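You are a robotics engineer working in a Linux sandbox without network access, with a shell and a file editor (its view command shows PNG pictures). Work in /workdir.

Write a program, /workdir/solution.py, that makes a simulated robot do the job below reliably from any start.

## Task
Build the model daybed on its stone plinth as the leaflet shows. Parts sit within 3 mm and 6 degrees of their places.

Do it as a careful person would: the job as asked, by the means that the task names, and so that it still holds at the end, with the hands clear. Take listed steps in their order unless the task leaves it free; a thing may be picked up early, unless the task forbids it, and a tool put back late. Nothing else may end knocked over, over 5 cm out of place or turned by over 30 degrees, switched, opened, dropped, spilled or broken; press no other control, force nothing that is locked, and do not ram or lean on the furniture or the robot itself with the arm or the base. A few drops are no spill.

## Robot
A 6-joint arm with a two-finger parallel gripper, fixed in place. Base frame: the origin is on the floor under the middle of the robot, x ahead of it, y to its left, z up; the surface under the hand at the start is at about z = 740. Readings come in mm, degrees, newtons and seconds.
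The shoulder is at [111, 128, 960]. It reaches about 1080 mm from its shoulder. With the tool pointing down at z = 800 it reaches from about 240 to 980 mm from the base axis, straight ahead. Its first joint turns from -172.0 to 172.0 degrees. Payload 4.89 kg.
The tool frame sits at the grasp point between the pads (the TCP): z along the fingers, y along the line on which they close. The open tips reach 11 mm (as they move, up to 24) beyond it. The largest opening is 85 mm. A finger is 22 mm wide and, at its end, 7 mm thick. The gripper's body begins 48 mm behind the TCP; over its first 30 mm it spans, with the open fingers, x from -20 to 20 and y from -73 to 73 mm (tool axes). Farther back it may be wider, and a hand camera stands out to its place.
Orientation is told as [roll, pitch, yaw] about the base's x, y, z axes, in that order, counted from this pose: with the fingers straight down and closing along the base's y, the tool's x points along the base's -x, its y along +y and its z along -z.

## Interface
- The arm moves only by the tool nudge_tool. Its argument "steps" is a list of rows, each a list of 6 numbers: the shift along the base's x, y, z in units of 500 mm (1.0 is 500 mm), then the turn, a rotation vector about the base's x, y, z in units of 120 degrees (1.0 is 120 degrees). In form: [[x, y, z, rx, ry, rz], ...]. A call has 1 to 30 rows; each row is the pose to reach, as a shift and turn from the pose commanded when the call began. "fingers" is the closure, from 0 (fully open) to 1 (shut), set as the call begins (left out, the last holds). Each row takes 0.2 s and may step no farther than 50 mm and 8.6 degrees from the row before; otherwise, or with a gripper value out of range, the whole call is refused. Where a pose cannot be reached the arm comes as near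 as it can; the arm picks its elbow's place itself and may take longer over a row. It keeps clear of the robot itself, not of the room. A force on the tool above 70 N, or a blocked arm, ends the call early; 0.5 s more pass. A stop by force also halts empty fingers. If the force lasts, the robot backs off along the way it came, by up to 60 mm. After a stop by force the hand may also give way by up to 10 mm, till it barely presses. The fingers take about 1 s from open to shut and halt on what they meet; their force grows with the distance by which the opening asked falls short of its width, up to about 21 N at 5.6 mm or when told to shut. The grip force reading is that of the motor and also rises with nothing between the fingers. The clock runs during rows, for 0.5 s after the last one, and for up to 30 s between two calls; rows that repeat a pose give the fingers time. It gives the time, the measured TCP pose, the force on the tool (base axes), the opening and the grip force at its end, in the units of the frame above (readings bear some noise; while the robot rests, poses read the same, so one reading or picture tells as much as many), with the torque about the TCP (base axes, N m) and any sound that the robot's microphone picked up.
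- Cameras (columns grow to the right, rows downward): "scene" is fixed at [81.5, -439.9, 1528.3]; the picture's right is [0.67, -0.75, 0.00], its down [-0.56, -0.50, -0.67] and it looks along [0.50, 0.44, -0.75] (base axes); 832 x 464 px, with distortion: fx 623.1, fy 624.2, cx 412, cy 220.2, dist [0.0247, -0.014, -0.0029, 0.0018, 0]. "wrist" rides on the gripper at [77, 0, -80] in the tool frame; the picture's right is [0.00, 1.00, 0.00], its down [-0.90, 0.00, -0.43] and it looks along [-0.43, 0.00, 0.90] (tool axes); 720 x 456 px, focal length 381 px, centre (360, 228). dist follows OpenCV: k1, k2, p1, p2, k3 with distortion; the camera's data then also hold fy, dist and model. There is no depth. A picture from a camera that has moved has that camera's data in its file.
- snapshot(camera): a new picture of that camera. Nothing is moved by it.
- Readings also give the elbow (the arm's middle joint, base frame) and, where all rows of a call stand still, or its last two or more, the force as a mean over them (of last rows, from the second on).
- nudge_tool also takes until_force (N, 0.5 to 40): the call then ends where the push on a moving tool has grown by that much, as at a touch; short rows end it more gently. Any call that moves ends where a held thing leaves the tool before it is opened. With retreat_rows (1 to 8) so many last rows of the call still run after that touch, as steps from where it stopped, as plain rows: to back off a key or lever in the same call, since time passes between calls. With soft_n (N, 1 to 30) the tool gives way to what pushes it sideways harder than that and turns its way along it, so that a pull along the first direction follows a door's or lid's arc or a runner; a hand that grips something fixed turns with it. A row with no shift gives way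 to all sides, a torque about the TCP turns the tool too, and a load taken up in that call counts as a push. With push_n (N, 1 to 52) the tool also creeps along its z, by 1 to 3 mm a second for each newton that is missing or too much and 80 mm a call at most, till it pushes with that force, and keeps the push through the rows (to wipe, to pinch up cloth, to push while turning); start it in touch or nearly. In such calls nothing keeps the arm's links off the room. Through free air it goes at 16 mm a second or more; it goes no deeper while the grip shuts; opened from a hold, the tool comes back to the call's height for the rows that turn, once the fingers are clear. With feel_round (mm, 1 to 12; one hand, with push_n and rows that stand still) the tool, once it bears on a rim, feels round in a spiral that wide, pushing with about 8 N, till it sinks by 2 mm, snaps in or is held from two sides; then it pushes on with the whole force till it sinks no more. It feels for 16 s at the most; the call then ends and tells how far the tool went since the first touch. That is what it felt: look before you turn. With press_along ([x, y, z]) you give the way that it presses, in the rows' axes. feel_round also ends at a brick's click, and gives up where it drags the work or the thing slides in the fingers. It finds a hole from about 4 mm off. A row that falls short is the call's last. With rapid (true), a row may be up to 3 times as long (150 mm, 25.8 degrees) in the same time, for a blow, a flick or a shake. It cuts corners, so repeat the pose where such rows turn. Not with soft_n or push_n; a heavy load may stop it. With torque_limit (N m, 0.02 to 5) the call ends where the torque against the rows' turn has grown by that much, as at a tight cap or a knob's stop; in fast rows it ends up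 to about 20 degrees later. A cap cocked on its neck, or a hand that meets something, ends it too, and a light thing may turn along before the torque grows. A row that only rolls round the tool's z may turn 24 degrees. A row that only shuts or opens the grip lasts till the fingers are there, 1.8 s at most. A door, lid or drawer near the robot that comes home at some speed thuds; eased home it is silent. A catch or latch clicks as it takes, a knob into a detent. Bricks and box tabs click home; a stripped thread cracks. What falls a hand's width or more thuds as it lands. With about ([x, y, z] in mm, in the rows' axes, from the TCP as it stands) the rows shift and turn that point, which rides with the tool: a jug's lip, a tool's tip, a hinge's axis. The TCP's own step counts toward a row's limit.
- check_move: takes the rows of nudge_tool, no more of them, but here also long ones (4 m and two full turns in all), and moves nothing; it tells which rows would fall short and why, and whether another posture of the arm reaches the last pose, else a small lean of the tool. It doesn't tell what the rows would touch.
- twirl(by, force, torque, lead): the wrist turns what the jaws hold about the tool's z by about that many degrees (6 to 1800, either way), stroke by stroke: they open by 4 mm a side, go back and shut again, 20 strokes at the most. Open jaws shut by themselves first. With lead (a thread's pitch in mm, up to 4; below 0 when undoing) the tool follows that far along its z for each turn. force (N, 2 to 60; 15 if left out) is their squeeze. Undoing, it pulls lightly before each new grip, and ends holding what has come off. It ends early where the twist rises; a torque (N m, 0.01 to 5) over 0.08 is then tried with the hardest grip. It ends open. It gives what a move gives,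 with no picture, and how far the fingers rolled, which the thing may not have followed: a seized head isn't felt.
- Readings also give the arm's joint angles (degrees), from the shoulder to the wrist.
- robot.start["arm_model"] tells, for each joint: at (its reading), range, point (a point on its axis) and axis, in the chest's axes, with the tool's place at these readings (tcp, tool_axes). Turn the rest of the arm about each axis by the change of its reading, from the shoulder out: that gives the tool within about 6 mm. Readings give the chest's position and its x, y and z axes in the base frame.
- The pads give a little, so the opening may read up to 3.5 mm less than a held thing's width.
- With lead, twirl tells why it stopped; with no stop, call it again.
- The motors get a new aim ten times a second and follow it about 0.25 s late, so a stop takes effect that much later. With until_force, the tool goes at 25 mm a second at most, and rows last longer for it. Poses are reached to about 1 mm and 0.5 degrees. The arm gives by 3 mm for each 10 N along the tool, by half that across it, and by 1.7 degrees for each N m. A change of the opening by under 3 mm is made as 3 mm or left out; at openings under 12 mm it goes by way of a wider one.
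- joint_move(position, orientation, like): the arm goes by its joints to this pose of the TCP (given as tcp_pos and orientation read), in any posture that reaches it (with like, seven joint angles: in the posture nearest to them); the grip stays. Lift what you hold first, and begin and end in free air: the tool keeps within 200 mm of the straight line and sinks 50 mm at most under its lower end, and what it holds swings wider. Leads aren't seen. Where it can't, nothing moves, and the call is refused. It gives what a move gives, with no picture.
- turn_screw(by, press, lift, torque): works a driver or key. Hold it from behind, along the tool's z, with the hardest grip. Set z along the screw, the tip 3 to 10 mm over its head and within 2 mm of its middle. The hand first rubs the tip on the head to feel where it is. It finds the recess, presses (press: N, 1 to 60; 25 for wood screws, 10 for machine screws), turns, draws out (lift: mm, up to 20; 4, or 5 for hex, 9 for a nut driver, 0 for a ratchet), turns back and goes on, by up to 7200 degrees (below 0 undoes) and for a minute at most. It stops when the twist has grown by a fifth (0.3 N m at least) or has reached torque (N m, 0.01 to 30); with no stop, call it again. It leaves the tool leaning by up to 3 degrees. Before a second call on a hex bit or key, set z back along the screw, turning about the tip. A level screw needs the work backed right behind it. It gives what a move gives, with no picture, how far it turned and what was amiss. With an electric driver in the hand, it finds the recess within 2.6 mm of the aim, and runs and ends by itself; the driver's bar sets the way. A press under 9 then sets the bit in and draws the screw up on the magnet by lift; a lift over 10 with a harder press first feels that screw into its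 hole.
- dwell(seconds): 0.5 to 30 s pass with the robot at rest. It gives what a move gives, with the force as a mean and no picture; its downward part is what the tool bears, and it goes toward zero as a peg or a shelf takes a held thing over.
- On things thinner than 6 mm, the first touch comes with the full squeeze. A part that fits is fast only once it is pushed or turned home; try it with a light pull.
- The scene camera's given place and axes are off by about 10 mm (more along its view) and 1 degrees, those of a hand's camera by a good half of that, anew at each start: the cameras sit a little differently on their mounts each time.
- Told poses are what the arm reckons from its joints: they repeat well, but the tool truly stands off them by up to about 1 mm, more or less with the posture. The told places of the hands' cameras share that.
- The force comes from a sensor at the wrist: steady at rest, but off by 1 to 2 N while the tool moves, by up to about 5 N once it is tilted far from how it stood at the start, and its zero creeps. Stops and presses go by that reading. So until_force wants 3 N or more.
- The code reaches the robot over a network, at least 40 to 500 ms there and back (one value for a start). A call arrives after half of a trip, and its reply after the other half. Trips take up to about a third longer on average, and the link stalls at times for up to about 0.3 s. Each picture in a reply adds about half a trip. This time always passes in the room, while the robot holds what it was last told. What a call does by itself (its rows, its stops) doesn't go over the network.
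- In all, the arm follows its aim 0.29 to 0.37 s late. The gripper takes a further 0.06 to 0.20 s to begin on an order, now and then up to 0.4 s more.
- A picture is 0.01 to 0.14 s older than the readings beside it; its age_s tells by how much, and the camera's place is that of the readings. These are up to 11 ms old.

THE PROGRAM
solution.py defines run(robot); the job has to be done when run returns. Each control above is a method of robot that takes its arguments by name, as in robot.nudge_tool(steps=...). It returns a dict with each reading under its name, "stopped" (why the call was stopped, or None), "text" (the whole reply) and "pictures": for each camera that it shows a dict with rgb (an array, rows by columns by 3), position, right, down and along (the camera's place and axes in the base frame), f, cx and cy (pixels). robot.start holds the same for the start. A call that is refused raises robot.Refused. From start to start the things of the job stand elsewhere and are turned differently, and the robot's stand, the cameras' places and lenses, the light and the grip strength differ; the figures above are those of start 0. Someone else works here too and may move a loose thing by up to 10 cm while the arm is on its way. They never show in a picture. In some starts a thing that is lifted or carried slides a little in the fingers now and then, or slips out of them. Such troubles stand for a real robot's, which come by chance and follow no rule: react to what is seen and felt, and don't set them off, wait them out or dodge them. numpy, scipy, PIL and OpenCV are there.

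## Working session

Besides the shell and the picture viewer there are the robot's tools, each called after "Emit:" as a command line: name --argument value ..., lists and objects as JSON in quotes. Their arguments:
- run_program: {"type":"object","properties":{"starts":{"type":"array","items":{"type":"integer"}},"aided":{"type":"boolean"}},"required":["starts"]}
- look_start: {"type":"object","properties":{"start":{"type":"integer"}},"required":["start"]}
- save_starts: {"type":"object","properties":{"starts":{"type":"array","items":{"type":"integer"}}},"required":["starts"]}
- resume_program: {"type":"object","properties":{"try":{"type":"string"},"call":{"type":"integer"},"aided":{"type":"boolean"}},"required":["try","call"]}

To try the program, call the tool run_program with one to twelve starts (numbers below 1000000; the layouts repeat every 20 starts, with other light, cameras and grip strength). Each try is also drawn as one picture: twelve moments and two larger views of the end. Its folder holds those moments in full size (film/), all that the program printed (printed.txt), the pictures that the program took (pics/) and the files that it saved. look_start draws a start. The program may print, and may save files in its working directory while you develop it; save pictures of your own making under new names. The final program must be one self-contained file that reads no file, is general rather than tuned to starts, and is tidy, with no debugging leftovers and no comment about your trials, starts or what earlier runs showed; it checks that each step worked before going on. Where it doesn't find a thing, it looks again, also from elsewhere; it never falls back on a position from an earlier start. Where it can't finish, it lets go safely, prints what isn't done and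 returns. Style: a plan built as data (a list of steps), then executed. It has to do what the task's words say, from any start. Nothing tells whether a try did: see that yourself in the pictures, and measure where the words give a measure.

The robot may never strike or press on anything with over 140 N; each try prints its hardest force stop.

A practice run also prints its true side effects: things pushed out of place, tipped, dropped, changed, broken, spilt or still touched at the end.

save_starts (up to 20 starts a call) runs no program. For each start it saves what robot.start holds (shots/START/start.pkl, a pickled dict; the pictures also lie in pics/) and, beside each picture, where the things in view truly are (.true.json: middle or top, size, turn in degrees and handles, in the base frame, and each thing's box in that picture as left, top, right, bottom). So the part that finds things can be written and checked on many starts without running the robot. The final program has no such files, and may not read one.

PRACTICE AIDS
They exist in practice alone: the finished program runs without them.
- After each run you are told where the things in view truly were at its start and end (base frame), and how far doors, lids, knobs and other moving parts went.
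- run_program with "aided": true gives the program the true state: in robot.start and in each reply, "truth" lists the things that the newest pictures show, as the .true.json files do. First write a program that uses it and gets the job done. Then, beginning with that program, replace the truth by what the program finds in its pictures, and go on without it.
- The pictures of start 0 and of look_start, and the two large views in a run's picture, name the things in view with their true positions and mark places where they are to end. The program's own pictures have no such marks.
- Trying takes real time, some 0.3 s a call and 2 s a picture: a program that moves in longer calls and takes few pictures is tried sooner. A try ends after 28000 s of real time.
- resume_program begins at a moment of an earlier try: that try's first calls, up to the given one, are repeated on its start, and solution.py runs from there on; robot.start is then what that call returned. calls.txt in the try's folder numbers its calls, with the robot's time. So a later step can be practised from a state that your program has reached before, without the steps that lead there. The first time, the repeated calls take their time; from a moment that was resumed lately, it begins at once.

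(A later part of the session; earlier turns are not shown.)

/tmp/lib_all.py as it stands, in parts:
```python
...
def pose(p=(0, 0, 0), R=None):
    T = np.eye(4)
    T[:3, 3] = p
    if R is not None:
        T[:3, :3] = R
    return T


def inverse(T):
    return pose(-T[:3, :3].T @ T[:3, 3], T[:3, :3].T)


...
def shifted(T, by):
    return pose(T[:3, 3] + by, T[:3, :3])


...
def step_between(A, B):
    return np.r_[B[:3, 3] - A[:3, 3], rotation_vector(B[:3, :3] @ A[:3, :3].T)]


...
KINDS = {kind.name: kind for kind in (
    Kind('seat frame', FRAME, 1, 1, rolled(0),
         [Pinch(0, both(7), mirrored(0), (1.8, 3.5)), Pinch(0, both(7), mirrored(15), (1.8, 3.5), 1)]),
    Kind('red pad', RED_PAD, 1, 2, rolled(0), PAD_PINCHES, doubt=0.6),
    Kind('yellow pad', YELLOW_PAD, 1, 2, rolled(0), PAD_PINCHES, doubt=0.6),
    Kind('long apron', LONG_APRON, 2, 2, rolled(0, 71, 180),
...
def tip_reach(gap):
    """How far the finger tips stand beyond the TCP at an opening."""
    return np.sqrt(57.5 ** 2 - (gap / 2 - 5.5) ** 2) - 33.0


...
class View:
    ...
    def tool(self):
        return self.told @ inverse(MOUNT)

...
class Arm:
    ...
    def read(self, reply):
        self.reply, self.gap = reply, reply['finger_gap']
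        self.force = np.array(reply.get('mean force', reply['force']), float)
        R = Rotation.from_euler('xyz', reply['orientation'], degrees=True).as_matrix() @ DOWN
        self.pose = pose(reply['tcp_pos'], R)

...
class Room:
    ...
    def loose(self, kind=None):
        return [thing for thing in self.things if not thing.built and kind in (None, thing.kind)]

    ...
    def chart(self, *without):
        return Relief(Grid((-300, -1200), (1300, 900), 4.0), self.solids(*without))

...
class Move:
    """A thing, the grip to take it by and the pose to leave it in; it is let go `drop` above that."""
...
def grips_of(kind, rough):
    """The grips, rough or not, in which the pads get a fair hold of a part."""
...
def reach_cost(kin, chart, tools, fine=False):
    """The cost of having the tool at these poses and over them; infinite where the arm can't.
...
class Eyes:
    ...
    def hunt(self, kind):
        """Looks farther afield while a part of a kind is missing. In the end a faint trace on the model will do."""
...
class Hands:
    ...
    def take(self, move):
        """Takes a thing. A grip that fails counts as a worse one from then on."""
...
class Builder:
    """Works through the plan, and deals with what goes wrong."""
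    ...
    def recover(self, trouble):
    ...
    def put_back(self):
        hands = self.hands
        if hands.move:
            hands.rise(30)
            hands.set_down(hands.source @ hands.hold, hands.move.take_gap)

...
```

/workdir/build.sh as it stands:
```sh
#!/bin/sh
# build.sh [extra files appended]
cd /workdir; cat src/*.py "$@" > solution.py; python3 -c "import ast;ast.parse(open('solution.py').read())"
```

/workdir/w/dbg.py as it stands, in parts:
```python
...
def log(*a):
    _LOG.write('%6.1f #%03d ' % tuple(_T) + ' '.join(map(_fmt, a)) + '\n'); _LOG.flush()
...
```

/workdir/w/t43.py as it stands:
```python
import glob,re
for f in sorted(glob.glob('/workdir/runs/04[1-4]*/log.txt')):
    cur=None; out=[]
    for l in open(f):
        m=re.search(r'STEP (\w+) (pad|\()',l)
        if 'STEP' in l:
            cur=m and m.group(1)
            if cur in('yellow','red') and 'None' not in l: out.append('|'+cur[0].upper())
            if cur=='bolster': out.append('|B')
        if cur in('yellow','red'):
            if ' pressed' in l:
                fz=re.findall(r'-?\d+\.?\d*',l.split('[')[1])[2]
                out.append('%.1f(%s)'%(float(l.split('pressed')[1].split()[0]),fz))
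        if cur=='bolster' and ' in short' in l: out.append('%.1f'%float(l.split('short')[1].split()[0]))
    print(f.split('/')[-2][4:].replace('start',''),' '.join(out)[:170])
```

```bash
cd /workdir && grep -H "gripper_force" runs/0[345]*/log.txt | sed 's/runs.//;s/.log.txt:gripper_force//' | awk '{a[$1]=a[$1]" "$2} END{for(k in a) print k,a[k]}' | sort | cut -c1-30 | tr '\n' ';'
cat > w/x1.py <<'E'
def _exp(b):
    room,kin=b.room,b.arm.kin
    def find():
        b.eyes.hunt(KINDS['red pad']); return room.loose(KINDS['red pad'])[0]
    allg=list(grips_of(KINDS['red pad'],False))
    for rep in range(7):
        for x,h in ((30,7.5),(0,7.5),(30,5.5)):
            try:
                th=find()
                gs=[g for g in allg if g.tool[2,2]<-0.999 and abs(abs(g.tool[0,3])-x)<1 and abs(g.tool[2,3]-tip_reach(37)-h)<0.3]
                tools=np.array([th.pose@g.tool for g in gs]); g=gs[int(reach_cost(kin,room.chart(th),tools).argmin())]
                log('EXP',x,h)
                b.hands.take(Move(0,th,g,shifted(th.pose,(0,-300,0)),55,49,0))
                log('RESULT',x,h,'held',b.arm.reply['gripper_force'],step_between(inverse(g.tool),b.hands.seen)*(1,1,1,57,57,57))
                b.put_back()
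            except Trouble as t:
                log('RESULT',x,h,t); b.recover(t)
Builder.build=_exp
E
python3 w/res.py 052_start182 97 "$(cat w/x1.py)"
```

```text
030_start100:  29.8;030_start103:  25.9;030_start106:  24.2;030_start108:  24.1;031_start110:  34.5;031_start112:  16.4;031_start113:  26.8;031_start119:  18.9;032_start121:  1.1;032_start122:  28.2 31.6;033_start132:  20.9 21.1 1.3;033_start133:  21.9;039_start131:  24.7;039_start135:  22.4 20.1;039_start138:  33.4;039_start139:  18.4;042_start143:  35.4 0.8;042_start144:  17.6;042_start146:  1.3;042_start150:  35.6;042_start151:  18.1;043_start155:  1.2;043_start157:  22.7;048_start166:  32.2;048_start169:  23.4 22.2;050_start173:  18.8;050_start175:  24.7 26.2;052_start169:  11.7;052_start182:  14.9 30.2;052_start182 call 275 t 565.6
```

Emit:
resume_program --try "052_start182" --call 275

```text
start 182: the program crashed; ended at 622 s after 29 calls; force stops 0; side effects: none; picture: runs/053_start182/film.png
truly, at the start (base frame, mm): stone plinth middle [578.0, 191.0, 748.0], turned -88.0 degrees; model leg middle [402.0, 143.0, 770.0], turned -11.0 degrees; model leg middle [447.0, 77.0, 770.0], turned -30.0 degrees; model leg middle [726.0, -187.0, 770.0], turned 161.0 degrees; model leg middle [323.0, 113.0, 770.0], turned -164.0 degrees; short apron middle [765.0, -42.0, 761.0], turned -90.0 degrees; long apron middle [700.0, 183.0, 756.0], turned -90.0 degrees; short apron middle [855.0, -92.0, 751.0], turned -88.0 degrees; long apron middle [771.0, 183.0, 753.0], turned -94.0 degrees; seat frame middle [527.0, 408.0, 746.0], turned 3.0 degrees; yellow model pad middle [643.0, 517.0, 746.0], turned -7.0 degrees; red model pad middle [567.0, 586.0, 746.0], turned 2.0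 degrees; model backrest middle [805.0, 183.0, 764.0], turned -90.0 degrees; model armrest middle [555.0, -66.0, 760.0], turned 0.0 degrees; model armrest middle [555.0, -112.0, 760.0], turned 0.0 degrees; model bolster middle [666.0, -97.0, 747.0], turned -82.0 degrees
truly, at the end (base frame, mm): stone plinth middle [578.0, 191.0, 748.0], turned -88.0 degrees; model leg middle [535.0, 86.0, 776.0], turned -179.0 degrees; model leg middle [530.0, 294.0, 776.0], turned -89.0 degrees; model leg middle [620.0, 296.0, 776.0], turned -178.0 degrees; model leg middle [625.0, 88.0, 776.0], turned 91.0 degrees; short apron middle [575.0, 296.0, 785.0], turned -179.0 degrees; short apron middle [580.0, 87.0, 785.0], turned -179.0 degrees; long apron middle [623.0, 193.0, 785.0], turned -89.0 degrees; seat frame middle [577.0, 192.0, 802.0], turned -89.0 degrees; yellow model pad middle [558.0, 192.0, 810.0], turned 91.0 degrees; red model pad middle [569.0, 542.0, 746.0], turned 2.0 degrees; model backrest middle [805.0, 183.0, 764.0], turned -90.0 degrees; model armrest middle [555.0, -66.0, 760.0], turned 0.0 degrees; model armrest middle [555.0, -112.0, 760.0], turned 0.0 degrees; model bolster middle [666.0, -97.0, 747.0], turned -82.0 degrees; model cushion middle [431.0, -52.0, 747.0], turned 128.0 degrees
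Traceback (most recent call last):
  File "solution.py", line 2641, in _exp
    b.put_back()
    ~~~~~~~~~~^^
  File "solution.py", line 2417, in put_back
    hands.set_down(hands.source @ hands.hold, hands.move.take_gap)
    ~~~~~~~~~~~~~~^^^^^^^^^^^^^^^^^^^^^^^^^^^^^^^^^^^^^^^^^^^^^^^^
  File "solution.py", line 2202, in set_down
    self.lower(shifted(goal @ inverse(self.hold), -2 * way), 20, force=4.0)
    ~~~~~~~~~~^^^^^^^^^^^^^^^^^^^^^^^^^^^^^^^^^^^^^^^^^^^^^^^^^^^^^^^^^^^^^
  File "solution.py", line 2072, in lower
    raise Moved('the hand was stopped on its way down', target[:3, 3])
<run_path>.Moved: the hand was stopped on its way down

During handling of the above exception, another exception occurred:

Traceback (most recent call last):
  File "solution.py", line 2690, in run
    b.build(); log('END')
    ~~~~~~~^^
  File "solution.py", line 2643, in _exp
    log('RESULT',x,h,t); b.recover(t)
                         ~~~~~~~~~^^^
  File "solution.py", line 2404, in recover
    self.put_back()
    ~~~~~~~~~~~~~^^
  File "solution.py", line 2417, in put_back
    hands.set_down(hands.source @ hands.hold, hands.move.take_gap)
    ~~~~~~~~~~~~~~^^^^^^^^^^^^^^^^^^^^^^^^^^^^^^^^^^^^^^^^^^^^^^^^
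  File "solution.py", line 2200, in set_down
    self.carry_to(shifted(goal, HOVER * way))
    ~~~~~~~~~~~~~^^^^^^^^^^^^^^^^^^^^^^^^^^^^
  File "solution.py", line 2189, in carry_to
    self.check_hold()
    ~~~~~~~~~~~~~~~^^
  File "solution.py", line 2143, in check_hold
    raise Moved(f'the {thing.kind.name} is not in the fingers', point)
<run_path>.Moved: the red pad is not in the fingers
```

```bash
cd /workdir && grep -E "RESULT|took|lost" runs/053_start182/log.txt | cut -c1-170
```

```text
 579.6 #001     took short 0.29 error [0.03 0.21 0.29] gap 36.90 force [-0.48 -1.05  0.99]
 581.4 #001   !lost red pad [566.05 541.58 805.2 ] goal [567.68 241.73 740.  ] gap 1.90
 583.2 #001 RESULT 30 7.50 the red pad is not in the fingers
 608.2 #006     took short 0.02 error [ 0.55 -0.07  0.02] gap 36.90 force [-0.39 -0.61  0.47]
 610.0 #007 RESULT 0 7.50 held 18.80 [ 0.59  0.    1.74 -0.    0.3  -0.  ]
 616.5 #008 RESULT 0 7.50 the hand was stopped on its way down
 619.7 #008   !lost red pad [566.79 542.18 804.14] goal [567.82 241.92 740.  ] gap 0.00
```

```bash
cd /workdir && python3 - <<'E'
s=open('w/x1.py').read()
s=s.replace("log('RESULT',x,h,t); b.recover(t)","""log('RESULT',x,h,t)
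                for _ in range(3):
                    try: b.recover(t); break
                    except Trouble as u: t=u""")
open('w/x1.py','w').write(s)
E
python3 w/res.py 052_start182 97 "$(cat w/x1.py)"
```

```text
052_start182 call 275 t 565.6
```

Emit:
resume_program --try "052_start182" --call 275

```text
start 182: the program ran to its end; ended at 1044 s after 297 calls; force stops 0; side effects: none; picture: runs/054_start182/film.png
truly, at the start (base frame, mm): stone plinth middle [578.0, 191.0, 748.0], turned -88.0 degrees; model leg middle [402.0, 143.0, 770.0], turned -11.0 degrees; model leg middle [447.0, 77.0, 770.0], turned -30.0 degrees; model leg middle [726.0, -187.0, 770.0], turned 161.0 degrees; model leg middle [323.0, 113.0, 770.0], turned -164.0 degrees; short apron middle [765.0, -42.0, 761.0], turned -90.0 degrees; long apron middle [700.0, 183.0, 756.0], turned -90.0 degrees; short apron middle [855.0, -92.0, 751.0], turned -88.0 degrees; long apron middle [771.0, 183.0, 753.0], turned -94.0 degrees; seat frame middle [527.0, 408.0, 746.0], turned 3.0 degrees; yellow model pad middle [643.0, 517.0, 746.0], turned -7.0 degrees; red model pad middle [567.0, 586.0, 746.0], turned 2.0 degrees; model backrest middle [805.0, 183.0, 764.0], turned -90.0 degrees; model armrest middle [555.0, -66.0, 760.0], turned 0.0 degrees; model armrest middle [555.0, -112.0, 760.0], turned 0.0 degrees; model bolster middle [666.0, -97.0, 747.0], turned -82.0 degrees
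truly, at the end (base frame, mm): stone plinth middle [578.0, 191.0, 748.0], turned -88.0 degrees; model leg middle [535.0, 86.0, 776.0], turned -179.0 degrees; model leg middle [530.0, 294.0, 776.0], turned -89.0 degrees; model leg middle [620.0, 296.0, 776.0], turned -178.0 degrees; model leg middle [625.0, 88.0, 776.0], turned 91.0 degrees; short apron middle [575.0, 296.0, 785.0], turned -179.0 degrees; short apron middle [580.0, 87.0, 785.0], turned -179.0 degrees; long apron middle [623.0, 193.0, 785.0], turned -89.0 degrees; seat frame middle [577.0, 192.0, 802.0], turned -89.0 degrees; yellow model pad middle [558.0, 192.0, 810.0], turned 91.0 degrees; red model pad middle [570.0, 546.0, 746.0], turned 1.0 degrees; model backrest middle [805.0, 183.0, 764.0], turned -90.0 degrees; model armrest middle [555.0, -66.0, 760.0], turned 0.0 degrees; model armrest middle [555.0, -112.0, 760.0], turned 0.0 degrees; model bolster middle [666.0, -97.0, 747.0], turned -82.0 degrees; model cushion middle [431.0, -52.0, 747.0], turned 128.0 degrees
```

```bash
cd /workdir && grep -E "RESULT|took|lost|held \[" runs/054_start182/log.txt | cut -c1-130
```

```text
 579.8 #001     took short 0.16 error [-0.09 -0.34  0.16] gap 36.90 force [-1.22 -0.67  0.63]
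 581.6 #002     held [-0.   -0.    1.28  0.   -0.2  -0.02] 0.66 0.83 0.91
 581.6 #002 RESULT 30 7.50 held 37.50 [-0.06  0.01  1.38  0.   -0.1  -0.02]
 585.7 #003     held [-0.    0.    0.01  0.    0.17 -0.02] 0.83 0.85 0.90
 602.5 #004     took short 0.05 error [-0.68 -0.03  0.25] gap 36.90 force [ 0.03 -0.96  0.47]
 604.3 #005     held [-0.   -0.01 -0.1   0.    0.24 -0.02] 0.95 0.98 1.00
 604.3 #005 RESULT 0 7.50 held 37.00 [-0.73  0.    0.25  0.   -0.1   0.  ]
 608.2 #006     held [-0.   -0.01 -0.15  0.    0.3  -0.02] 0.95 0.98 1.00
 624.7 #007     took short 0.50 error [-0.09 -0.08  0.5 ] gap 36.90 force [ 0.64 -0.98  1.07]
 626.6 #008     held [ 0.   -0.   -0.25 -0.    0.34 -0.01] 0.84 0.85 0.98
 626.6 #008 RESULT 30 5.50 held 37.60 [-0.04  0.    0.55  0.    0.1   0.  ]
 630.5 #009     held [ 0.   -0.   -0.3  -0.    0.29 -0.01] 0.83 0.85 0.98
 646.8 #010     took short 0.15 error [0.65 0.06 0.15] gap 36.90 force [ 0.59 -0.56  0.47]
 648.6 #011     held [ 0.    0.   -0.66 -0.    0.23 -0.01] 0.81 0.86 0.96
 648.6 #011 RESULT 30 7.50 held 37.70 [0.7 0.  0.2 0.  0.1 0. ]
 652.5 #012     held [ 0.    0.   -0.68 -0.    0.25 -0.01] 0.82 0.85 0.98
 668.9 #013     took short -0.02 error [-0.08 -0.2   0.18] gap 36.90 force [ 0.04 -0.41  1.39]
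 670.7 #014     held [-0.   -0.   -0.74 -0.    0.34 -0.02] 0.91 1.00 1.00
 670.7 #014 RESULT 0 7.50 held 37.60 [-0.03  0.    0.18  0.    0.1   0.  ]
 674.5 #015     held [-0.    0.   -0.74 -0.    0.36 -0.02] 0.90 1.00 1.00
 691.2 #016     took short -0.40 error [ 0.29 -0.11 -0.3 ] gap 36.90 force [ 0.35 -1.68  0.17]
 693.0 #017     held [-0.    0.   -1.16 -0.    0.36 -0.01] 0.69 0.84 0.98
 693.0 #017 RESULT 30 5.50 held 38.00 [ 0.34  0.   -0.25  0.    0.1   0.  ]
 696.9 #018     held [-0.    0.   -1.15  0.    0.39 -0.01] 0.70 0.83 0.98
 713.1 #019     took short 0.15 error [ 0.06 -0.36  0.35] gap 36.90 force [ 0.12 -1.25  0.88]
 715.0 #020     held [-0.01  0.01 -1.03  0.    0.34  0.01] 0.77 0.90 0.98
 715.0 #020 RESULT 30 7.50 held 37.90 [0.11 0.   0.4  0.   0.1  0.  ]
 718.8 #021     held [-0.    0.01 -1.05 -0.    0.46  0.01] 0.77 0.88 0.98
 735.0 #022     took short 0.40 error [-0.7  0.1  0.5] gap 36.90 force [ 0.02 -0.43  0.5 ]
 736.8 #023     held [-0.    0.01 -0.96 -0.    0.48  0.01] 0.83 1.00 1.00
 736.8 #023 RESULT 0 7.50 held 38.40 [-0.69  0.01 -0.45 -0.    0.38  0.01]
 740.6 #024     held [-0.    0.01 -0.02  0.    0.02  0.01] 1.00 1.00 1.00
 758.6 #025     took short 0.16 error [-0.09 -0.2   0.36] gap 36.90 force [-0.38 -0.82  1.25]
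 760.5 #026     held [-0.    0.01 -0.21  0.   -0.02  0.01] 0.82 0.84 0.96
 760.5 #026 RESULT 30 5.50 held 37.40 [-0.2   0.    0.24  0.   -0.22  0.  ]
 764.3 #027     held [-0.    0.01 -0.24  0.    0.02  0.01] 0.82 0.84 0.98
 780.7 #028     took short -0.05 error [ 0.11 -0.26  0.06] gap 36.90 force [-0.84 -0.19  1.27]
 782.6 #029     held [-0.    0.02 -0.21 -0.   -0.03  0.  ] 0.86 0.87 0.97
 782.6 #029 RESULT 30 7.50 held 36.80 [0.2  0.   0.15 0.   0.18 0.  ]
 786.5 #030     held [-0.    0.02 -0.17 -0.   -0.03  0.  ] 0.87 0.87 0.97
 803.1 #031     took short 0.07 error [-0.42 -0.59  0.17] gap 36.90 force [-0.29 -0.88  0.21]
 804.9 #032     held [ 0.    0.02 -0.76 -0.   -0.09 -0.  ] 0.97 1.00 1.00
 804.9 #032 RESULT 0 7.50 held 37.40 [-0.33  0.    0.17  0.    0.18  0.  ]
 808.7 #033     held [ 0.    0.02 -0.76 -0.   -0.09 -0.  ] 0.98 1.00 1.00
 825.4 #034     took short -0.10 error [-0.14 -0.23  0.  ] gap 36.90 force [-0.03 -0.78  0.55]
 827.2 #035     held [ 0.    0.01 -0.57  0.   -0.1   0.  ] 0.83 0.83 0.97
 827.2 #035 RESULT 30 5.50 held 36.90 [-0.05  0.    0.1   0.    0.18  0.  ]
 831.0 #036     held [ 0.    0.01 -0.58  0.   -0.04  0.  ] 0.83 0.83 0.97
 849.2 #037     took short 0.12 error [-0.47 -0.64  0.32] gap 36.90 force [ 0.63 -1.06  1.1 ]
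 851.1 #038     held [-0.01  0.01 -0.79 -0.   -0.26 -0.01] 0.91 0.96 0.98
 851.1 #038 RESULT 30 7.50 held 36.80 [-0.44  0.    0.35  0.    0.07  0.  ]
 854.9 #039     held [-0.01  0.01 -0.84 -0.   -0.26 -0.01] 0.88 0.96 0.98
 871.1 #040     took short -0.25 error [ 0.49 -0.75 -0.15] gap 36.90 force [-0.22 -1.25  0.43]
 873.0 #041     held [ 0.    0.   -1.41 -0.   -0.19 -0.01] 0.78 1.00 1.00
 873.0 #041 RESULT 0 7.50 held 38.30 [ 0.46  0.   -1.55  0.   -0.22 -0.01]
 876.8 #042     held [ 0.    0.01  0.02  0.    0.09 -0.01] 1.00 1.00 0.99
 893.2 #043     took short -0.06 error [-0.6   0.21  0.14] gap 36.90 force [-0.31 -0.67  0.6 ]
 895.0 #044     held [-0.   -0.   -0.26 -0.   -0.04 -0.01] 0.85 0.86 0.98
 895.0 #044 RESULT 30 5.50 held 37.60 [-0.71  0.    0.02  0.   -0.23  0.  ]
 898.9 #045     held [-0.   -0.   -0.31 -0.   -0.06 -0.01] 0.85 0.86 0.97
 915.4 #046     took short 0.31 error [-0.3  -0.3   0.41] gap 36.90 force [ 0.2  -1.81  0.73]
 917.1 #046   !lost red pad [571.18 547.66 803.14] goal [571.17 247.66 737.91] gap 1.90
 919.1 #046 RESULT 30 7.50 the red pad is not in the fingers
 940.8 #051     took short -0.71 error [-0.1  -0.28 -0.51] gap 36.90 force [-0.27 -1.67  0.92]
 942.7 #052     held [0.   0.   1.79 0.   0.25 0.  ] 0.68 0.99 0.99
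 942.7 #052 RESULT 0 7.50 held 37.80 [-0.07  0.    1.28  0.    0.25  0.  ]
 946.5 #053     held [-0.    0.   -0.01 -0.   -0.04  0.  ] 0.99 0.99 0.99
 963.0 #054     took short 0.24 error [0.39 0.09 0.24] gap 36.90 force [-0.57 -1.13  0.1 ]
 964.8 #055     held [-0.01 -0.    0.24 -0.   -0.16 -0.  ] 0.89 0.89 0.97
 964.8 #055 RESULT 30 5.50 held 37.30 [ 0.31  0.    0.16  0.   -0.15  0.  ]
 968.6 #056     held [-0.01 -0.    0.32 -0.   -0.1  -0.  ] 0.90 0.89 0.98
 984.8 #057     took short 0.46 error [ 0.1  -0.09  0.56] gap 36.90 force [ 0.26 -0.44 -0.29]
 986.6 #058     held [-0.01 -0.01  0.12  0.   -0.01 -0.  ] 0.92 0.92 0.98
 986.6 #058 RESULT 30 7.50 held 37.70 [ 0.07  0.    0.54  0.   -0.05  0.  ]
 990.5 #059     held [-0.01 -0.01  0.13  0.   -0.08 -0.  ] 0.92 0.92 0.98
1006.6 #060     took short 0.22 error [-0.31  0.05  0.42] gap 36.90 force [ 0.09 -0.76  0.01]
1008.5 #061     held [-0.   -0.01 -0.16  0.   -0.06 -0.  ] 1.00 1.00 1.00
1008.5 #061 RESULT 0 7.50 held 37.80 [-0.17  0.    0.42  0.    0.25  0.  ]
1012.3 #062     held [-0.   -0.   -0.18 -0.   -0.02 -0.01] 1.00 1.00 1.00
1029.0 #063     took short -0.08 error [0.19 0.24 0.02] gap 36.90 force [ 0.38 -1.57  0.06]
1030.8 #064     held [ 0.01 -0.    0.18 -0.   -0.17 -0.  ] 0.98 0.98 0.98
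1030.8 #064 RESULT 30 5.50 held 37.80 [ 0.12  0.   -0.05  0.   -0.15  0.  ]
1034.6 #065     held [ 0.01 -0.    0.15 -0.   -0.15 -0.  ] 0.98 0.98 0.98
```

```bash
cd /workdir && ./build.sh w/dbg.py; for r in 182 184; do grep -B6 -A22 "met something" runs/052_start$r/log.txt | grep -E "^ +[0-9]" | cut -c1-150 | grep -v " model\| miss\| held"; echo; done; grep -h refined runs/05[02]*/log.txt | cut -c1-130; sed -i 's/04\[1-4\]/05[02]/' w/t43.py; python3 w/t43.py
```

```text
 321.6 #060     in short 0.00 force [-0.3 -0.4  4.5] at [ 0.12  0.47 -0.6  -0.18 -0.39 -0.27]
 325.9 #061     inspect [ 0.19  0.03 -0.76  0.    0.18 -0.21] 0.91 0.96
 325.9 #061 STEP long apron (0 -45.60 34) from [699. 184. 756.] cost 0.5 w18 tip[40, 0, 11] tilt 0/0 gaps 36/30 drop 0.0
 332.8 #062     confirm [-0.02 -0.06 -0.14] 0.02 0.87
 336.7 #062   !stopped stopped in row 4: the force on the tool changed by as much as was asked; the commanded pose now lies on the row's line, as far 
 338.6 #062 PRINT Trying again: the fingers met something over the long apron
 353.3 #066   check long apron [699.31 183.89 755.86] [ 1.49  0.05 -3.43 -0.49 -1.23 -0.23] -0.05
 353.3 #066   check long apron [770.82 183.23 752.15] [-0.22  0.12  0.41 -0.    0.    0.01] 0.79
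 353.3 #066   check backrest [804.73 183.79 764.5 ] [-0.22  0.07 -1.7  -0.   -0.   -0.06] 0.91
 353.3 #066   found long apron [728.66 182.1  754.98] 90 tilt 0 0.92
 353.3 #066 STEP long apron (0 -45.60 34) from [729. 182. 755.] cost 0.5 w18 tip[40, 0, 15] tilt 0/0 gaps 36/30 drop 0.0
 364.5 #067     confirm [ 0.08 -0.08  0.02] 0.04 0.83
 370.6 #067     took short 0.51 error [-0.27 -0.03  0.61] gap 17.90 force [-0.24 -0.59  0.85]
 390.9 #071     in short -0.32 force [0.2 0.1 4.4] at [-0.02  0.21 -0.84  0.33 -0.19  0.1 ]
 394.8 #072     inspect [ 0.   -0.22 -0.83  0.49 -0.01  0.01] 0.84 0.88

 256.6 #054     inspect [ 0.95  0.08 -0.92  0.1  -0.26  0.14] 0.92 1.00
 256.6 #054 STEP short apron (104.40 0 34) None
 256.6 #054   park short apron from [ 778. -248.  749.] cost 3.8 w70 tip[0, -4, 28] tilt 20/20 gaps 85/82 drop 0
 273.4 #055     confirm [ 0.19  0.09 -0.42] 0.09 0.98
 277.2 #055   !stopped stopped in row 6: the force on the tool changed by as much as was asked; the commanded pose now lies on the row's line, as far 
 279.0 #055 PRINT Trying again: the fingers met something over the short apron
 294.4 #059   check short apron [ 777.74 -247.97  748.58] [ 0.   -1.08  1.13 -0.06  0.36 -3.  ] -0.17
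 294.4 #059   check bolster [ 689.65 -213.07  747.25] [-0.2   0.13 -1.2  -0.    0.   -0.06] 0.88
 294.4 #059   found short apron [ 787.09 -315.82  749.  ] -60 tilt 90 0.93
 294.4 #059 STEP short apron (104.40 0 34) None
 294.4 #059   park short apron from [ 787. -316.  749.] cost 3.9 w70 tip[0, -2, 28] tilt 20/20 gaps 85/82 drop 0
 300.2 #060     confirm [-0.05 -0.17 -0.38] 0.03 0.92
 305.9 #060     took short 0.65 error [ 0.29 -0.38  0.7 ] gap 70.40 force [ 0.92 -0.68  0.81]
 314.5 #062     set down [-0.11  0.05 -1.83] [-0.1  0.5 -0.2]
 332.7 #066   check bolster [ 689.45 -212.95  747.25] [ 0.04 -0.03 -0.8  -0.    0.    0.15] 0.83
 332.7 #066   check bolster [742.59 -58.15 747.25] [-0.04  0.2  -1.18  0.    0.   -0.62] 0.84
 332.7 #066   check short apron [ 792.66 -141.19  766.08] [-8.02 -2.26 -9.63 -0.03 50.01 -0.  ] 0.91
 332.7 #066 STEP short apron (104.40 0 34) from [ 793. -143.  760.] cost 0.1 w18 tip[0, 0, 9] tilt 0/0 gaps 36/30 drop 0.0
 335.5 #067     confirm [-0.15  0.36 -0.08] 0.05 0.94
 340.8 #067     took short -0.01 error [-0.13  0.31  0.09] gap 17.90 force [ 0.25 -0.19  0.4 ]

  73.9 #028 refined [-0.08 -0.13 -0.2  -0.04  0.01  0.01] [ 0.01  0.01  0.22 -0.02 -0.04 -0.  ] 0.30
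  79.2 #028 refined [-0.44 -0.21 -0.06 -0.04  0.09 -0.01] [-0.01 -0.02  0.07  0.02 -0.09  0.03] 0.24
  79.8 #028 refined [-0.72 -0.19  0.21 -0.03  0.15 -0.26] [ 0.04 -0.01 -0.08  0.07  0.02  0.28] 0.24
  81.5 #028 refined [-0.05 -0.49 -0.11 -0.1   0.    0.29] [-0.01  0.05  0.13  0.01 -0.07 -0.28] 0.26
  96.5 #028 refined [-0.35  0.19 -0.07  0.04  0.08 -0.42] [-0.    0.01 -0.02 -0.   -0.08  0.41] 0.30
  99.1 #028 refined [ 0.09 -0.61  0.5  -0.09 -0.   -0.44] [ 0.05  0.04 -0.31  0.12 -0.11  0.4 ] 0.37
  72.5 #028 refined [ 0.12 -0.12  0.11 -0.02 -0.02  0.23] [-0.01 -0.01 -0.08  0.02 -0.04 -0.23] 0.22
  72.8 #028 refined [-0.33 -0.06 -0.06 -0.02  0.07 -0.15] [ 0.01  0.04  0.05  0.03 -0.    0.16] 0.28
  79.2 #028 refined [-0.17  0.01 -0.13 -0.    0.03  0.04] [ 0.    0.01  0.14 -0.01 -0.03 -0.03] 0.29
  87.6 #028 refined [-0.01 -0.16  0.16 -0.02 -0.    0.11] [-0.01 -0.04 -0.11 -0.07 -0.06 -0.1 ] 0.25
  86.8 #028 refined [-0.13  0.06  0.16  0.02  0.02  0.16] [-0.07 -0.05 -0.14  0.05 -0.03 -0.16] 0.22
  95.0 #028 refined [-0.01 -0.16  0.14 -0.03  0.01 -0.05] [ 0.    0.02 -0.01 -0.03  0.04  0.04] 0.28
  86.1 #028 refined [ 0.09  0.19  0.02  0.04 -0.02 -0.1 ] [ 0.    0.02 -0.04  0.05  0.01  0.09] 0.30
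  80.9 #028 refined [ 0.09 -0.09  0.15 -0.01 -0.02  0.09] [ 0.01  0.02 -0.08 -0.05  0.04 -0.07] 0.24
  82.9 #028 refined [-0.16 -0.    0.32  0.01  0.04 -0.17] [ 0.02  0.02 -0.22  0.03 -0.09  0.18] 0.24
  97.9 #028 refined [-0.23 -0.06  0.08 -0.01  0.05 -0.01] [-0.01 -0.11  0.04 -0.04 -0.05  0.03] 0.31
  75.1 #028 refined [-0.6  -0.14  0.24 -0.01  0.14 -0.36] [ 0.01  0.11 -0.26 -0.05 -0.03  0.38] 0.25
  94.9 #028 refined [ 0.26 -0.16  0.14 -0.02 -0.05  0.01] [ 0.02 -0.01 -0.1  -0.01 -0.04 -0.02] 0.23
169 |Y -0.1(0.6) 0.8(5.9)
172 |Y -0.8(0.3) 0.8(5.6) |R 0.1(5.2) -0.8(0.2) |B -0.6 |B -0.6
173 |Y |Y -0.4(1.) -0.2(1.5) |R -0.1(1.2) -0.1(2.1) |B 0.0 |B |B 0.1
174 |Y -0.3(1.3) -0.1(0.9) |R -0.3(1.) 0.9(5.8) |B -0.4 |B -0.3
175 |Y 1.0(7.) 1.4(6.3) |R 0.7(5.5) -0.2(0.5) |B |B -0.6 |B -0.4
176 |Y 0.9(6.) -0.2(0.6) |R |R -0.0(1.) -0.1(1.8) |B -0.9 |B -0.9
177 |Y 0.6(5.2) 0.8(6.1) |R |R 0.9(6.2) -0.3(0.6) |B -0.1 |B -0.2
178 |Y 0.7(5.5) -0.3(0.9) |R -0.1(0.4) -0.2(0.4) |B 0.9 |B 0.2
169 |Y 1.1(6.) -0.0(1.2) |R 0.3(4.4) 0.7(5.3) |B 0.3 |B 0.7
180 |Y -0.4(0.6) 0.6(5.9) |R |R -0.4(1.1) -0.3(0.9) |B -0.7 |B 0.3
181 |Y -0.2(0.) -0.3(1.2) |R -0.3(0.) -0.2(0.4) |B -0.1 |B -0.4
182 |Y -0.3(0.9) -0.3(1.2) |R |R |R |R |R |R |R -0.1(1.1) -0.3(0.8) |B 0.4 |B 0.6
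183 |Y 1.2(6.5) -0.2(1.) |R 0.8(5.3) 1.0(6.7) |B 0.8 |B 1.5
184 |Y -0.5(0.7) 0.5(5.9) |R |R -0.3(1.6) 0.5(5.3) |B 0.4 |B 0.7
185 |Y -0.4(1.5) -0.3(0.7) |R -0.1(1.) -0.3(0.6) |B 0.6 |B 0.1
186 |Y -0.2(0.7) -0.2(0.8) |R -0.3(0.8) -0.2(0.9) |B 0.3 |B 0.6
187 |Y 0.2(4.6) 0.2(4.9) |R -0.3(1.2) 1.0(7.2) |B -0.1 |B 0.4
188 |Y -0.3(1.2) -0.2(0.8) |R |R -0.3(1.7) -0.2(1.7) |B 0.2 |B -0.1
```

Emit:
run_program --starts '[189,190,191,192,193,194,195,196,197,198,199,200]'

```text
start 189: the program ran to its end; ended at 972 s after 494 calls; force stops 0; side effects: none; picture: runs/055_start189/film.png
truly, at the start (base frame, mm): stone plinth middle [685.0, 33.0, 748.0], turned -90.0 degrees; model leg middle [504.0, 50.0, 770.0], turned -152.0 degrees; model leg middle [843.0, 177.0, 770.0], turned 180.0 degrees; model leg middle [548.0, -35.0, 770.0], turned 44.0 degrees; model leg middle [845.0, -107.0, 770.0], turned -86.0 degrees; short apron middle [865.0, -192.0, 761.0], turned -90.0 degrees; long apron middle [800.0, 33.0, 756.0], turned -90.0 degrees; short apron middle [952.0, -249.0, 748.0], turned -85.0 degrees; long apron middle [850.0, 33.0, 756.0], turned -90.0 degrees; seat frame middle [701.0, 262.0, 746.0], turned -2.0 degrees; yellow model pad middle [729.0, 368.0, 746.0], turned 2.0 degrees; red model pad middle [723.0, 444.0, 746.0], turned 0.0 degrees; model backrest middle [905.0, 33.0, 764.0], turned -90.0 degrees; model armrest middle [655.0, -216.0, 760.0], turned 0.0 degrees; model armrest middle [655.0, -262.0, 760.0], turned 0.0 degrees; model bolster middle [791.0, -227.0, 747.0], turned -118.0 degrees
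truly, at the end (base frame, mm): stone plinth middle [685.0, 33.0, 748.0], turned -90.0 degrees; model leg middle [640.0, -71.0, 776.0], turned 180.0 degrees; model leg middle [730.0, -71.0, 776.0], turned -180.0 degrees; model leg middle [640.0, 137.0, 776.0], turned -90.0 degrees; short apron middle [685.0, -71.0, 785.0], turned 180.0 degrees; long apron middle [731.0, 33.0, 785.0], turned -90.0 degrees; seat frame middle [685.0, 33.0, 802.0], turned -90.0 degrees; yellow model pad middle [666.0, 32.0, 810.0], turned -90.0 degrees; red model pad middle [703.0, 33.0, 810.0], turned -90.0 degrees; model backrest middle [732.0, 33.0, 820.0], turned 90.0 degrees; model armrest middle [680.0, -73.0, 816.0], turned 0.0 degrees; model armrest middle [680.0, 139.0, 816.0], turned 0.0 degrees; model bolster middle [686.0, -52.0, 823.0], turned -90.0 degrees; model cushion middle [685.0, -15.0, 823.0], turned 0.0 degrees; model bolster middle [685.0, 120.0, 823.0], turned -90.0 degrees; model cushion middle [685.0, 83.0, 823.0], turned -180.0 degrees

start 190: the program ran to its end; ended at 1003 s after 460 calls; force stops 0; side effects: none; picture: runs/055_start190/film.png
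truly, at the start (base frame, mm): stone plinth middle [518.0, 143.0, 748.0], turned 178.0 degrees; model leg middle [569.0, -281.0, 770.0], turned 113.0 degrees; model leg middle [718.0, -75.0, 770.0], turned -57.0 degrees; model leg middle [536.0, 23.0, 770.0], turned 143.0 degrees; model leg middle [795.0, -138.0, 773.0], turned 68.0 degrees; short apron middle [764.0, -269.0, 751.0], turned -13.0 degrees; long apron middle [700.0, 83.0, 756.0], turned -90.0 degrees; short apron middle [733.0, -177.0, 751.0], turned -80.0 degrees; long apron middle [750.0, 83.0, 756.0], turned -90.0 degrees; seat frame middle [659.0, 289.0, 746.0], turned 1.0 degrees; yellow model pad middle [715.0, 413.0, 746.0], turned -5.0 degrees; red model pad middle [463.0, 374.0, 746.0], turned 82.0 degrees; model backrest middle [805.0, 83.0, 764.0], turned -90.0 degrees; model armrest middle [555.0, -166.0, 760.0], turned 0.0 degrees; model armrest middle [555.0, -212.0, 760.0], turned 0.0 degrees; model bolster middle [390.0, -2.0, 747.0], turned -103.0 degrees
truly, at the end (base frame, mm): stone plinth middle [518.0, 143.0, 748.0], turned 178.0 degrees; model leg middle [413.0, 102.0, 776.0], turned 87.0 degrees; model leg middle [621.0, 95.0, 776.0], turned -92.0 degrees; model leg middle [416.0, 192.0, 776.0], turned 88.0 degrees; short apron middle [414.0, 146.0, 785.0], turned -92.0 degrees; long apron middle [518.0, 98.0, 785.0], turned -2.0 degrees; seat frame middle [519.0, 144.0, 802.0], turned 178.0 degrees; yellow model pad middle [520.0, 163.0, 810.0], turned -2.0 degrees; red model pad middle [519.0, 126.0, 810.0], turned -2.0 degrees; model backrest middle [517.0, 97.0, 820.0], turned -2.0 degrees; model armrest middle [413.0, 152.0, 816.0], turned -91.0 degrees; model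 armrest middle [624.0, 146.0, 816.0], turned -92.0 degrees; model bolster middle [433.0, 147.0, 823.0], turned 179.0 degrees; model cushion middle [568.0, 143.0, 823.0], turned 178.0 degrees; model bolster middle [604.0, 141.0, 823.0], turned -2.0 degrees; model cushion middle [469.0, 146.0, 823.0], turned -92.0 degrees

start 191: the program ran to its end; ended at 920 s after 429 calls; force stops 0; side effects: none; picture: runs/055_start191/film.png
truly, at the start (base frame, mm): stone plinth middle [663.0, 35.0, 748.0], turned 17.0 degrees; model leg middle [865.0, -126.0, 770.0], turned -71.0 degrees; model leg middle [812.0, -227.0, 770.0], turned -146.0 degrees; model leg middle [994.0, -231.0, 770.0], turned -110.0 degrees; model leg middle [541.0, -136.0, 770.0], turned -103.0 degrees; short apron middle [872.0, -299.0, 751.0], turned -149.0 degrees; long apron middle [850.0, 33.0, 756.0], turned -90.0 degrees; short apron middle [1069.0, -280.0, 751.0], turned 8.0 degrees; long apron middle [900.0, 33.0, 756.0], turned -90.0 degrees; seat frame middle [751.0, 256.0, 746.0], turned -6.0 degrees; yellow model pad middle [720.0, 366.0, 746.0], turned 0.0 degrees; red model pad middle [668.0, 428.0, 746.0], turned -1.0 degrees; model backrest middle [955.0, 33.0, 764.0], turned -90.0 degrees; model armrest middle [705.0, -216.0, 760.0], turned 0.0 degrees; model armrest middle [705.0, -262.0, 760.0], turned 0.0 degrees; model bolster middle [597.0, -193.0, 747.0], turned 3.0 degrees
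truly, at the end (base frame, mm): stone plinth middle [663.0, 35.0, 748.0], turned 17.0 degrees; model leg middle [776.0, 23.0, 776.0], turned 17.0 degrees; model leg middle [577.0, -38.0, 776.0], turned 16.0 degrees; model leg middle [551.0, 48.0, 776.0], turned 17.0 degrees; short apron middle [564.0, 5.0, 785.0], turned 107.0 degrees; long apron middle [651.0, 79.0, 785.0], turned 17.0 degrees; long apron middle [676.0, -7.0, 785.0], turned 17.0 degrees; seat frame middle [664.0, 36.0, 802.0], turned 17.0 degrees; yellow model pad middle [670.0, 18.0, 810.0], turned 17.0 degrees; red model pad middle [659.0, 54.0, 810.0], turned 17.0 degrees; model backrest middle [649.0, 82.0, 820.0], turned -163.0 degrees; model armrest middle [563.0, 1.0, 816.0], turned 107.0 degrees; model armrest middle [766.0, 62.0, 816.0], turned 107.0 degrees; model bolster middle [582.0, 11.0, 823.0], turned 17.0 degrees; model cushion middle [712.0, 50.0, 823.0], turned 106.0 degrees; model bolster middle [746.0, 61.0, 823.0], turned -163.0 degrees

start 192: the simulator could not run this start; take another

start 193: the simulator could not run this start; take another

start 194: the program ran to its end; ended at 941 s after 491 calls; force stops 0; side effects: none; picture: runs/055_start194/film.png
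truly, at the start (base frame, mm): stone plinth middle [633.0, 52.0, 748.0], turned -90.0 degrees; model leg middle [926.0, -234.0, 770.0], turned 118.0 degrees; model leg middle [650.0, -109.0, 770.0], turned 4.0 degrees; model leg middle [417.0, -38.0, 770.0], turned 29.0 degrees; model leg middle [694.0, -333.0, 770.0], turned 172.0 degrees; short apron middle [815.0, -192.0, 761.0], turned -90.0 degrees; long apron middle [836.0, 273.0, 751.0], turned -106.0 degrees; short apron middle [912.0, -284.0, 751.0], turned -165.0 degrees; long apron middle [800.0, 33.0, 756.0], turned -90.0 degrees; seat frame middle [644.0, 258.0, 746.0], turned 0.0 degrees; yellow model pad middle [662.0, 373.0, 746.0], turned -1.0 degrees; red model pad middle [612.0, 438.0, 746.0], turned 3.0 degrees; model backrest middle [855.0, 33.0, 764.0], turned -90.0 degrees; model armrest middle [605.0, -216.0, 760.0], turned 0.0 degrees; model armrest middle [605.0, -262.0, 760.0], turned 0.0 degrees; model bolster middle [702.0, -233.0, 747.0], turned -131.0 degrees
truly, at the end (base frame, mm): stone plinth middle [633.0, 52.0, 748.0], turned -90.0 degrees; model leg middle [679.0, -52.0, 776.0], turned 0.0 degrees; model leg middle [588.0, 155.0, 776.0], turned 0.0 degrees; model leg middle [589.0, -53.0, 776.0], turned 90.0 degrees; short apron middle [634.0, -52.0, 785.0], turned -180.0 degrees; seat frame middle [634.0, 51.0, 802.0], turned -90.0 degrees; yellow model pad middle [614.0, 51.0, 810.0], turned -90.0 degrees; red model pad middle [652.0, 51.0, 810.0], turned -90.0 degrees; model backrest middle [681.0, 51.0, 820.0], turned -90.0 degrees; model armrest middle [628.0, 157.0, 816.0], turned 0.0 degrees; model armrest middle [630.0, -55.0, 816.0], turned 0.0 degrees; model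 bolster middle [634.0, -34.0, 823.0], turned -90.0 degrees; model cushion middle [634.0, 101.0, 823.0], turned -90.0 degrees; model bolster middle [634.0, 137.0, 823.0], turned -90.0 degrees; model cushion middle [634.0, 2.0, 823.0], turned -90.0 degrees; model table middle [633.0, 52.0, 828.0], turned -90.0 degrees

start 195: the simulator could not run this start; take another

start 196: the program did not end by itself; ended at 103 s after 56 calls; force stops 0; side effects: none; picture: runs/055_start196/film.png
truly, at the start (base frame, mm): stone plinth middle [572.0, 163.0, 748.0], turned -92.0 degrees; model leg middle [412.0, -49.0, 770.0], turned 130.0 degrees; model leg middle [419.0, -181.0, 770.0], turned 111.0 degrees; model leg middle [721.0, -65.0, 770.0], turned -44.0 degrees; model leg middle [441.0, 220.0, 770.0], turned 39.0 degrees; short apron middle [939.0, -98.0, 751.0], turned 3.0 degrees; long apron middle [700.0, 183.0, 756.0], turned -90.0 degrees; short apron middle [814.0, -183.0, 751.0], turned 18.0 degrees; long apron middle [750.0, 183.0, 756.0], turned -90.0 degrees; seat frame middle [509.0, 454.0, 746.0], turned 170.0 degrees; yellow model pad middle [796.0, 492.0, 746.0], turned 177.0 degrees; red model pad middle [631.0, 583.0, 746.0], turned -1.0 degrees; model backrest middle [805.0, 183.0, 764.0], turned -90.0 degrees; model armrest middle [555.0, -66.0, 760.0], turned 0.0 degrees; model armrest middle [555.0, -112.0, 760.0], turned 0.0 degrees; model bolster middle [664.0, -115.0, 747.0], turned 85.0 degrees
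truly, at the end (base frame, mm): stone plinth middle [572.0, 163.0, 748.0], turned -92.0 degrees; model leg middle [412.0, -49.0, 770.0], turned 130.0 degrees; model leg middle [419.0, -181.0, 770.0], turned 111.0 degrees; model leg middle [721.0, -65.0, 770.0], turned -44.0 degrees; model leg middle [441.0, 220.0, 770.0], turned 39.0 degrees; short apron middle [939.0, -98.0, 751.0], turned 3.0 degrees; long apron middle [700.0, 183.0, 756.0], turned -90.0 degrees; short apron middle [814.0, -183.0, 751.0], turned 18.0 degrees; long apron middle [750.0, 183.0, 756.0], turned -90.0 degrees; seat frame middle [509.0, 454.0, 746.0], turned 170.0 degrees; yellow model pad middle [796.0, 492.0, 746.0], turned 177.0 degrees; red model pad middle [631.0, 583.0, 746.0], turned -1.0 degrees; model backrest middle [805.0, 183.0, 764.0], turned -90.0 degrees; model armrest middle [555.0, -66.0, 760.0], turned 0.0 degrees; model armrest middle [555.0, -112.0, 760.0], turned 0.0 degrees; model bolster middle [664.0, -115.0, 747.0], turned 85.0 degrees

start 197: the program ran to its end; ended at 956 s after 483 calls; force stops 0; side effects: none; picture: runs/055_start197/film.png
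truly, at the start (base frame, mm): stone plinth middle [733.0, 28.0, 748.0], turned -88.0 degrees; model leg middle [868.0, -151.0, 770.0], turned 19.0 degrees; model leg middle [599.0, 65.0, 770.0], turned 21.0 degrees; model leg middle [819.0, -256.0, 770.0], turned -97.0 degrees; model leg middle [801.0, -208.0, 770.0], turned 77.0 degrees; short apron middle [807.0, -323.0, 751.0], turned -38.0 degrees; long apron middle [850.0, 33.0, 756.0], turned -90.0 degrees; short apron middle [930.0, -319.0, 751.0], turned 127.0 degrees; long apron middle [900.0, 33.0, 756.0], turned -90.0 degrees; seat frame middle [715.0, 249.0, 746.0], turned -7.0 degrees; red model pad middle [694.0, 439.0, 746.0], turned 7.0 degrees; model backrest middle [955.0, 33.0, 764.0], turned -90.0 degrees; model armrest middle [705.0, -216.0, 760.0], turned 0.0 degrees; model armrest middle [705.0, -262.0, 760.0], turned 0.0 degrees; model bolster middle [614.0, -48.0, 747.0], turned -177.0 degrees; model cushion middle [720.0, -365.0, 747.0], turned 127.0 degrees
truly, at the end (base frame, mm): stone plinth middle [733.0, 28.0, 748.0], turned -88.0 degrees; model leg middle [685.0, 131.0, 776.0], turned -178.0 degrees; model leg middle [781.0, -75.0, 776.0], turned 2.0 degrees; model leg middle [691.0, -78.0, 776.0], turned -178.0 degrees; long apron middle [688.0, 27.0, 785.0], turned 92.0 degrees; short apron middle [735.0, -76.0, 785.0], turned -179.0 degrees; seat frame middle [732.0, 28.0, 802.0], turned -89.0 degrees; yellow model pad middle [713.0, 28.0, 810.0], turned -88.0 degrees; red model pad middle [751.0, 29.0, 810.0], turned 92.0 degrees; model backrest middle [780.0, 29.0, 820.0], turned -89.0 degrees; model armrest middle [730.0, -78.0, 816.0], turned 1.0 degrees; model armrest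 middle [725.0, 134.0, 816.0], turned 1.0 degrees; model bolster middle [735.0, -57.0, 823.0], turned -88.0 degrees; model cushion middle [732.0, 79.0, 823.0], turned 92.0 degrees; model bolster middle [730.0, 114.0, 823.0], turned 92.0 degrees; model cushion middle [734.0, -23.0, 823.0], turned 91.0 degrees

start 198: the simulator could not run this start; take another

start 199: the program ran to its end; ended at 967 s after 503 calls; force stops 0; side effects: none; picture: runs/055_start199/film.png
truly, at the start (base frame, mm): stone plinth middle [628.0, 36.0, 748.0], turned -90.0 degrees; model leg middle [524.0, 99.0, 770.0], turned 155.0 degrees; model leg middle [684.0, -232.0, 770.0], turned -123.0 degrees; model leg middle [508.0, -297.0, 770.0], turned 20.0 degrees; model leg middle [512.0, -83.0, 770.0], turned -43.0 degrees; short apron middle [682.0, -345.0, 751.0], turned -6.0 degrees; long apron middle [750.0, 33.0, 756.0], turned -90.0 degrees; short apron middle [865.0, -192.0, 761.0], turned -90.0 degrees; long apron middle [800.0, 33.0, 756.0], turned -90.0 degrees; seat frame middle [555.0, 303.0, 746.0], turned 176.0 degrees; yellow model pad middle [797.0, 285.0, 746.0], turned 116.0 degrees; red model pad middle [610.0, 428.0, 746.0], turned 11.0 degrees; model backrest middle [855.0, 33.0, 764.0], turned -90.0 degrees; model armrest middle [605.0, -216.0, 760.0], turned 0.0 degrees; model armrest middle [605.0, -262.0, 760.0], turned 0.0 degrees; model bolster middle [881.0, -324.0, 747.0], turned -112.0 degrees
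truly, at the end (base frame, mm): stone plinth middle [628.0, 36.0, 748.0], turned -90.0 degrees; model leg middle [584.0, -68.0, 776.0], turned 90.0 degrees; model leg middle [583.0, 140.0, 776.0], turned -90.0 degrees; model leg middle [674.0, -68.0, 776.0], turned -179.0 degrees; short apron middle [629.0, -68.0, 785.0], turned 0.0 degrees; long apron middle [583.0, 35.0, 785.0], turned -90.0 degrees; seat frame middle [629.0, 36.0, 802.0], turned -90.0 degrees; yellow model pad middle [610.0, 37.0, 810.0], turned -90.0 degrees; red model pad middle [647.0, 37.0, 810.0], turned 90.0 degrees; model backrest middle [676.0, 36.0, 820.0], turned -90.0 degrees; model armrest middle [624.0, -70.0, 816.0], turned 0.0 degrees; model armrest middle [624.0, 143.0, 816.0], turned 0.0 degrees; model bolster middle [629.0, -50.0, 823.0], turned -90.0 degrees; model cushion middle [629.0, 86.0, 823.0], turned -180.0 degrees; model bolster middle [629.0, 122.0, 823.0], turned -90.0 degrees; model cushion middle [629.0, -13.0, 823.0], turned -91.0 degrees
Trying again: the cushion is not in the fingers

start 200: the program ran to its end; ended at 1264 s after 541 calls; force stops 0; side effects: none; picture: runs/055_start200/film.png
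truly, at the start (base frame, mm): stone plinth middle [574.0, 81.0, 748.0], turned -91.0 degrees; model leg middle [697.0, -79.0, 770.0], turned 59.0 degrees; model leg middle [596.0, -344.0, 770.0], turned -73.0 degrees; model leg middle [818.0, -234.0, 770.0], turned -10.0 degrees; model leg middle [423.0, 185.0, 770.0], turned -143.0 degrees; short apron middle [561.0, -242.0, 751.0], turned -1.0 degrees; long apron middle [700.0, 83.0, 756.0], turned -90.0 degrees; short apron middle [815.0, -142.0, 761.0], turned -90.0 degrees; long apron middle [750.0, 83.0, 756.0], turned -90.0 degrees; seat frame middle [604.0, 306.0, 746.0], turned -5.0 degrees; yellow model pad middle [653.0, 414.0, 746.0], turned 3.0 degrees; red model pad middle [608.0, 499.0, 746.0], turned 1.0 degrees; model backrest middle [805.0, 83.0, 764.0], turned -90.0 degrees; model armrest middle [555.0, -166.0, 760.0], turned 0.0 degrees; model armrest middle [555.0, -212.0, 760.0], turned 0.0 degrees; model bolster middle [676.0, -182.0, 747.0], turned -48.0 degrees
truly, at the end (base frame, mm): stone plinth middle [574.0, 81.0, 748.0], turned -91.0 degrees; model leg middle [531.0, 186.0, 776.0], turned 179.0 degrees; model leg middle [616.0, -24.0, 776.0], turned 89.0 degrees; model leg middle [526.0, -22.0, 776.0], turned -1.0 degrees; short apron middle [571.0, -24.0, 785.0], turned 179.0 degrees; long apron middle [529.0, 81.0, 785.0], turned 89.0 degrees; seat frame middle [574.0, 80.0, 802.0], turned -91.0 degrees; yellow model pad middle [555.0, 81.0, 810.0], turned 89.0 degrees; red model pad middle [593.0, 79.0, 810.0], turned -92.0 degrees; model backrest middle [621.0, 79.0, 820.0], turned -91.0 degrees; model armrest middle [567.0, -26.0, 816.0], turned -1.0 degrees; model armrest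 middle [571.0, 186.0, 816.0], turned -1.0 degrees; model bolster middle [572.0, -6.0, 823.0], turned -91.0 degrees; model cushion middle [575.0, 131.0, 823.0], turned 179.0 degrees; model bolster middle [576.0, 166.0, 823.0], turned -91.0 degrees; model cushion middle [573.0, 31.0, 823.0], turned -1.0 degrees
Trying again: the short apron is not in the fingers
```

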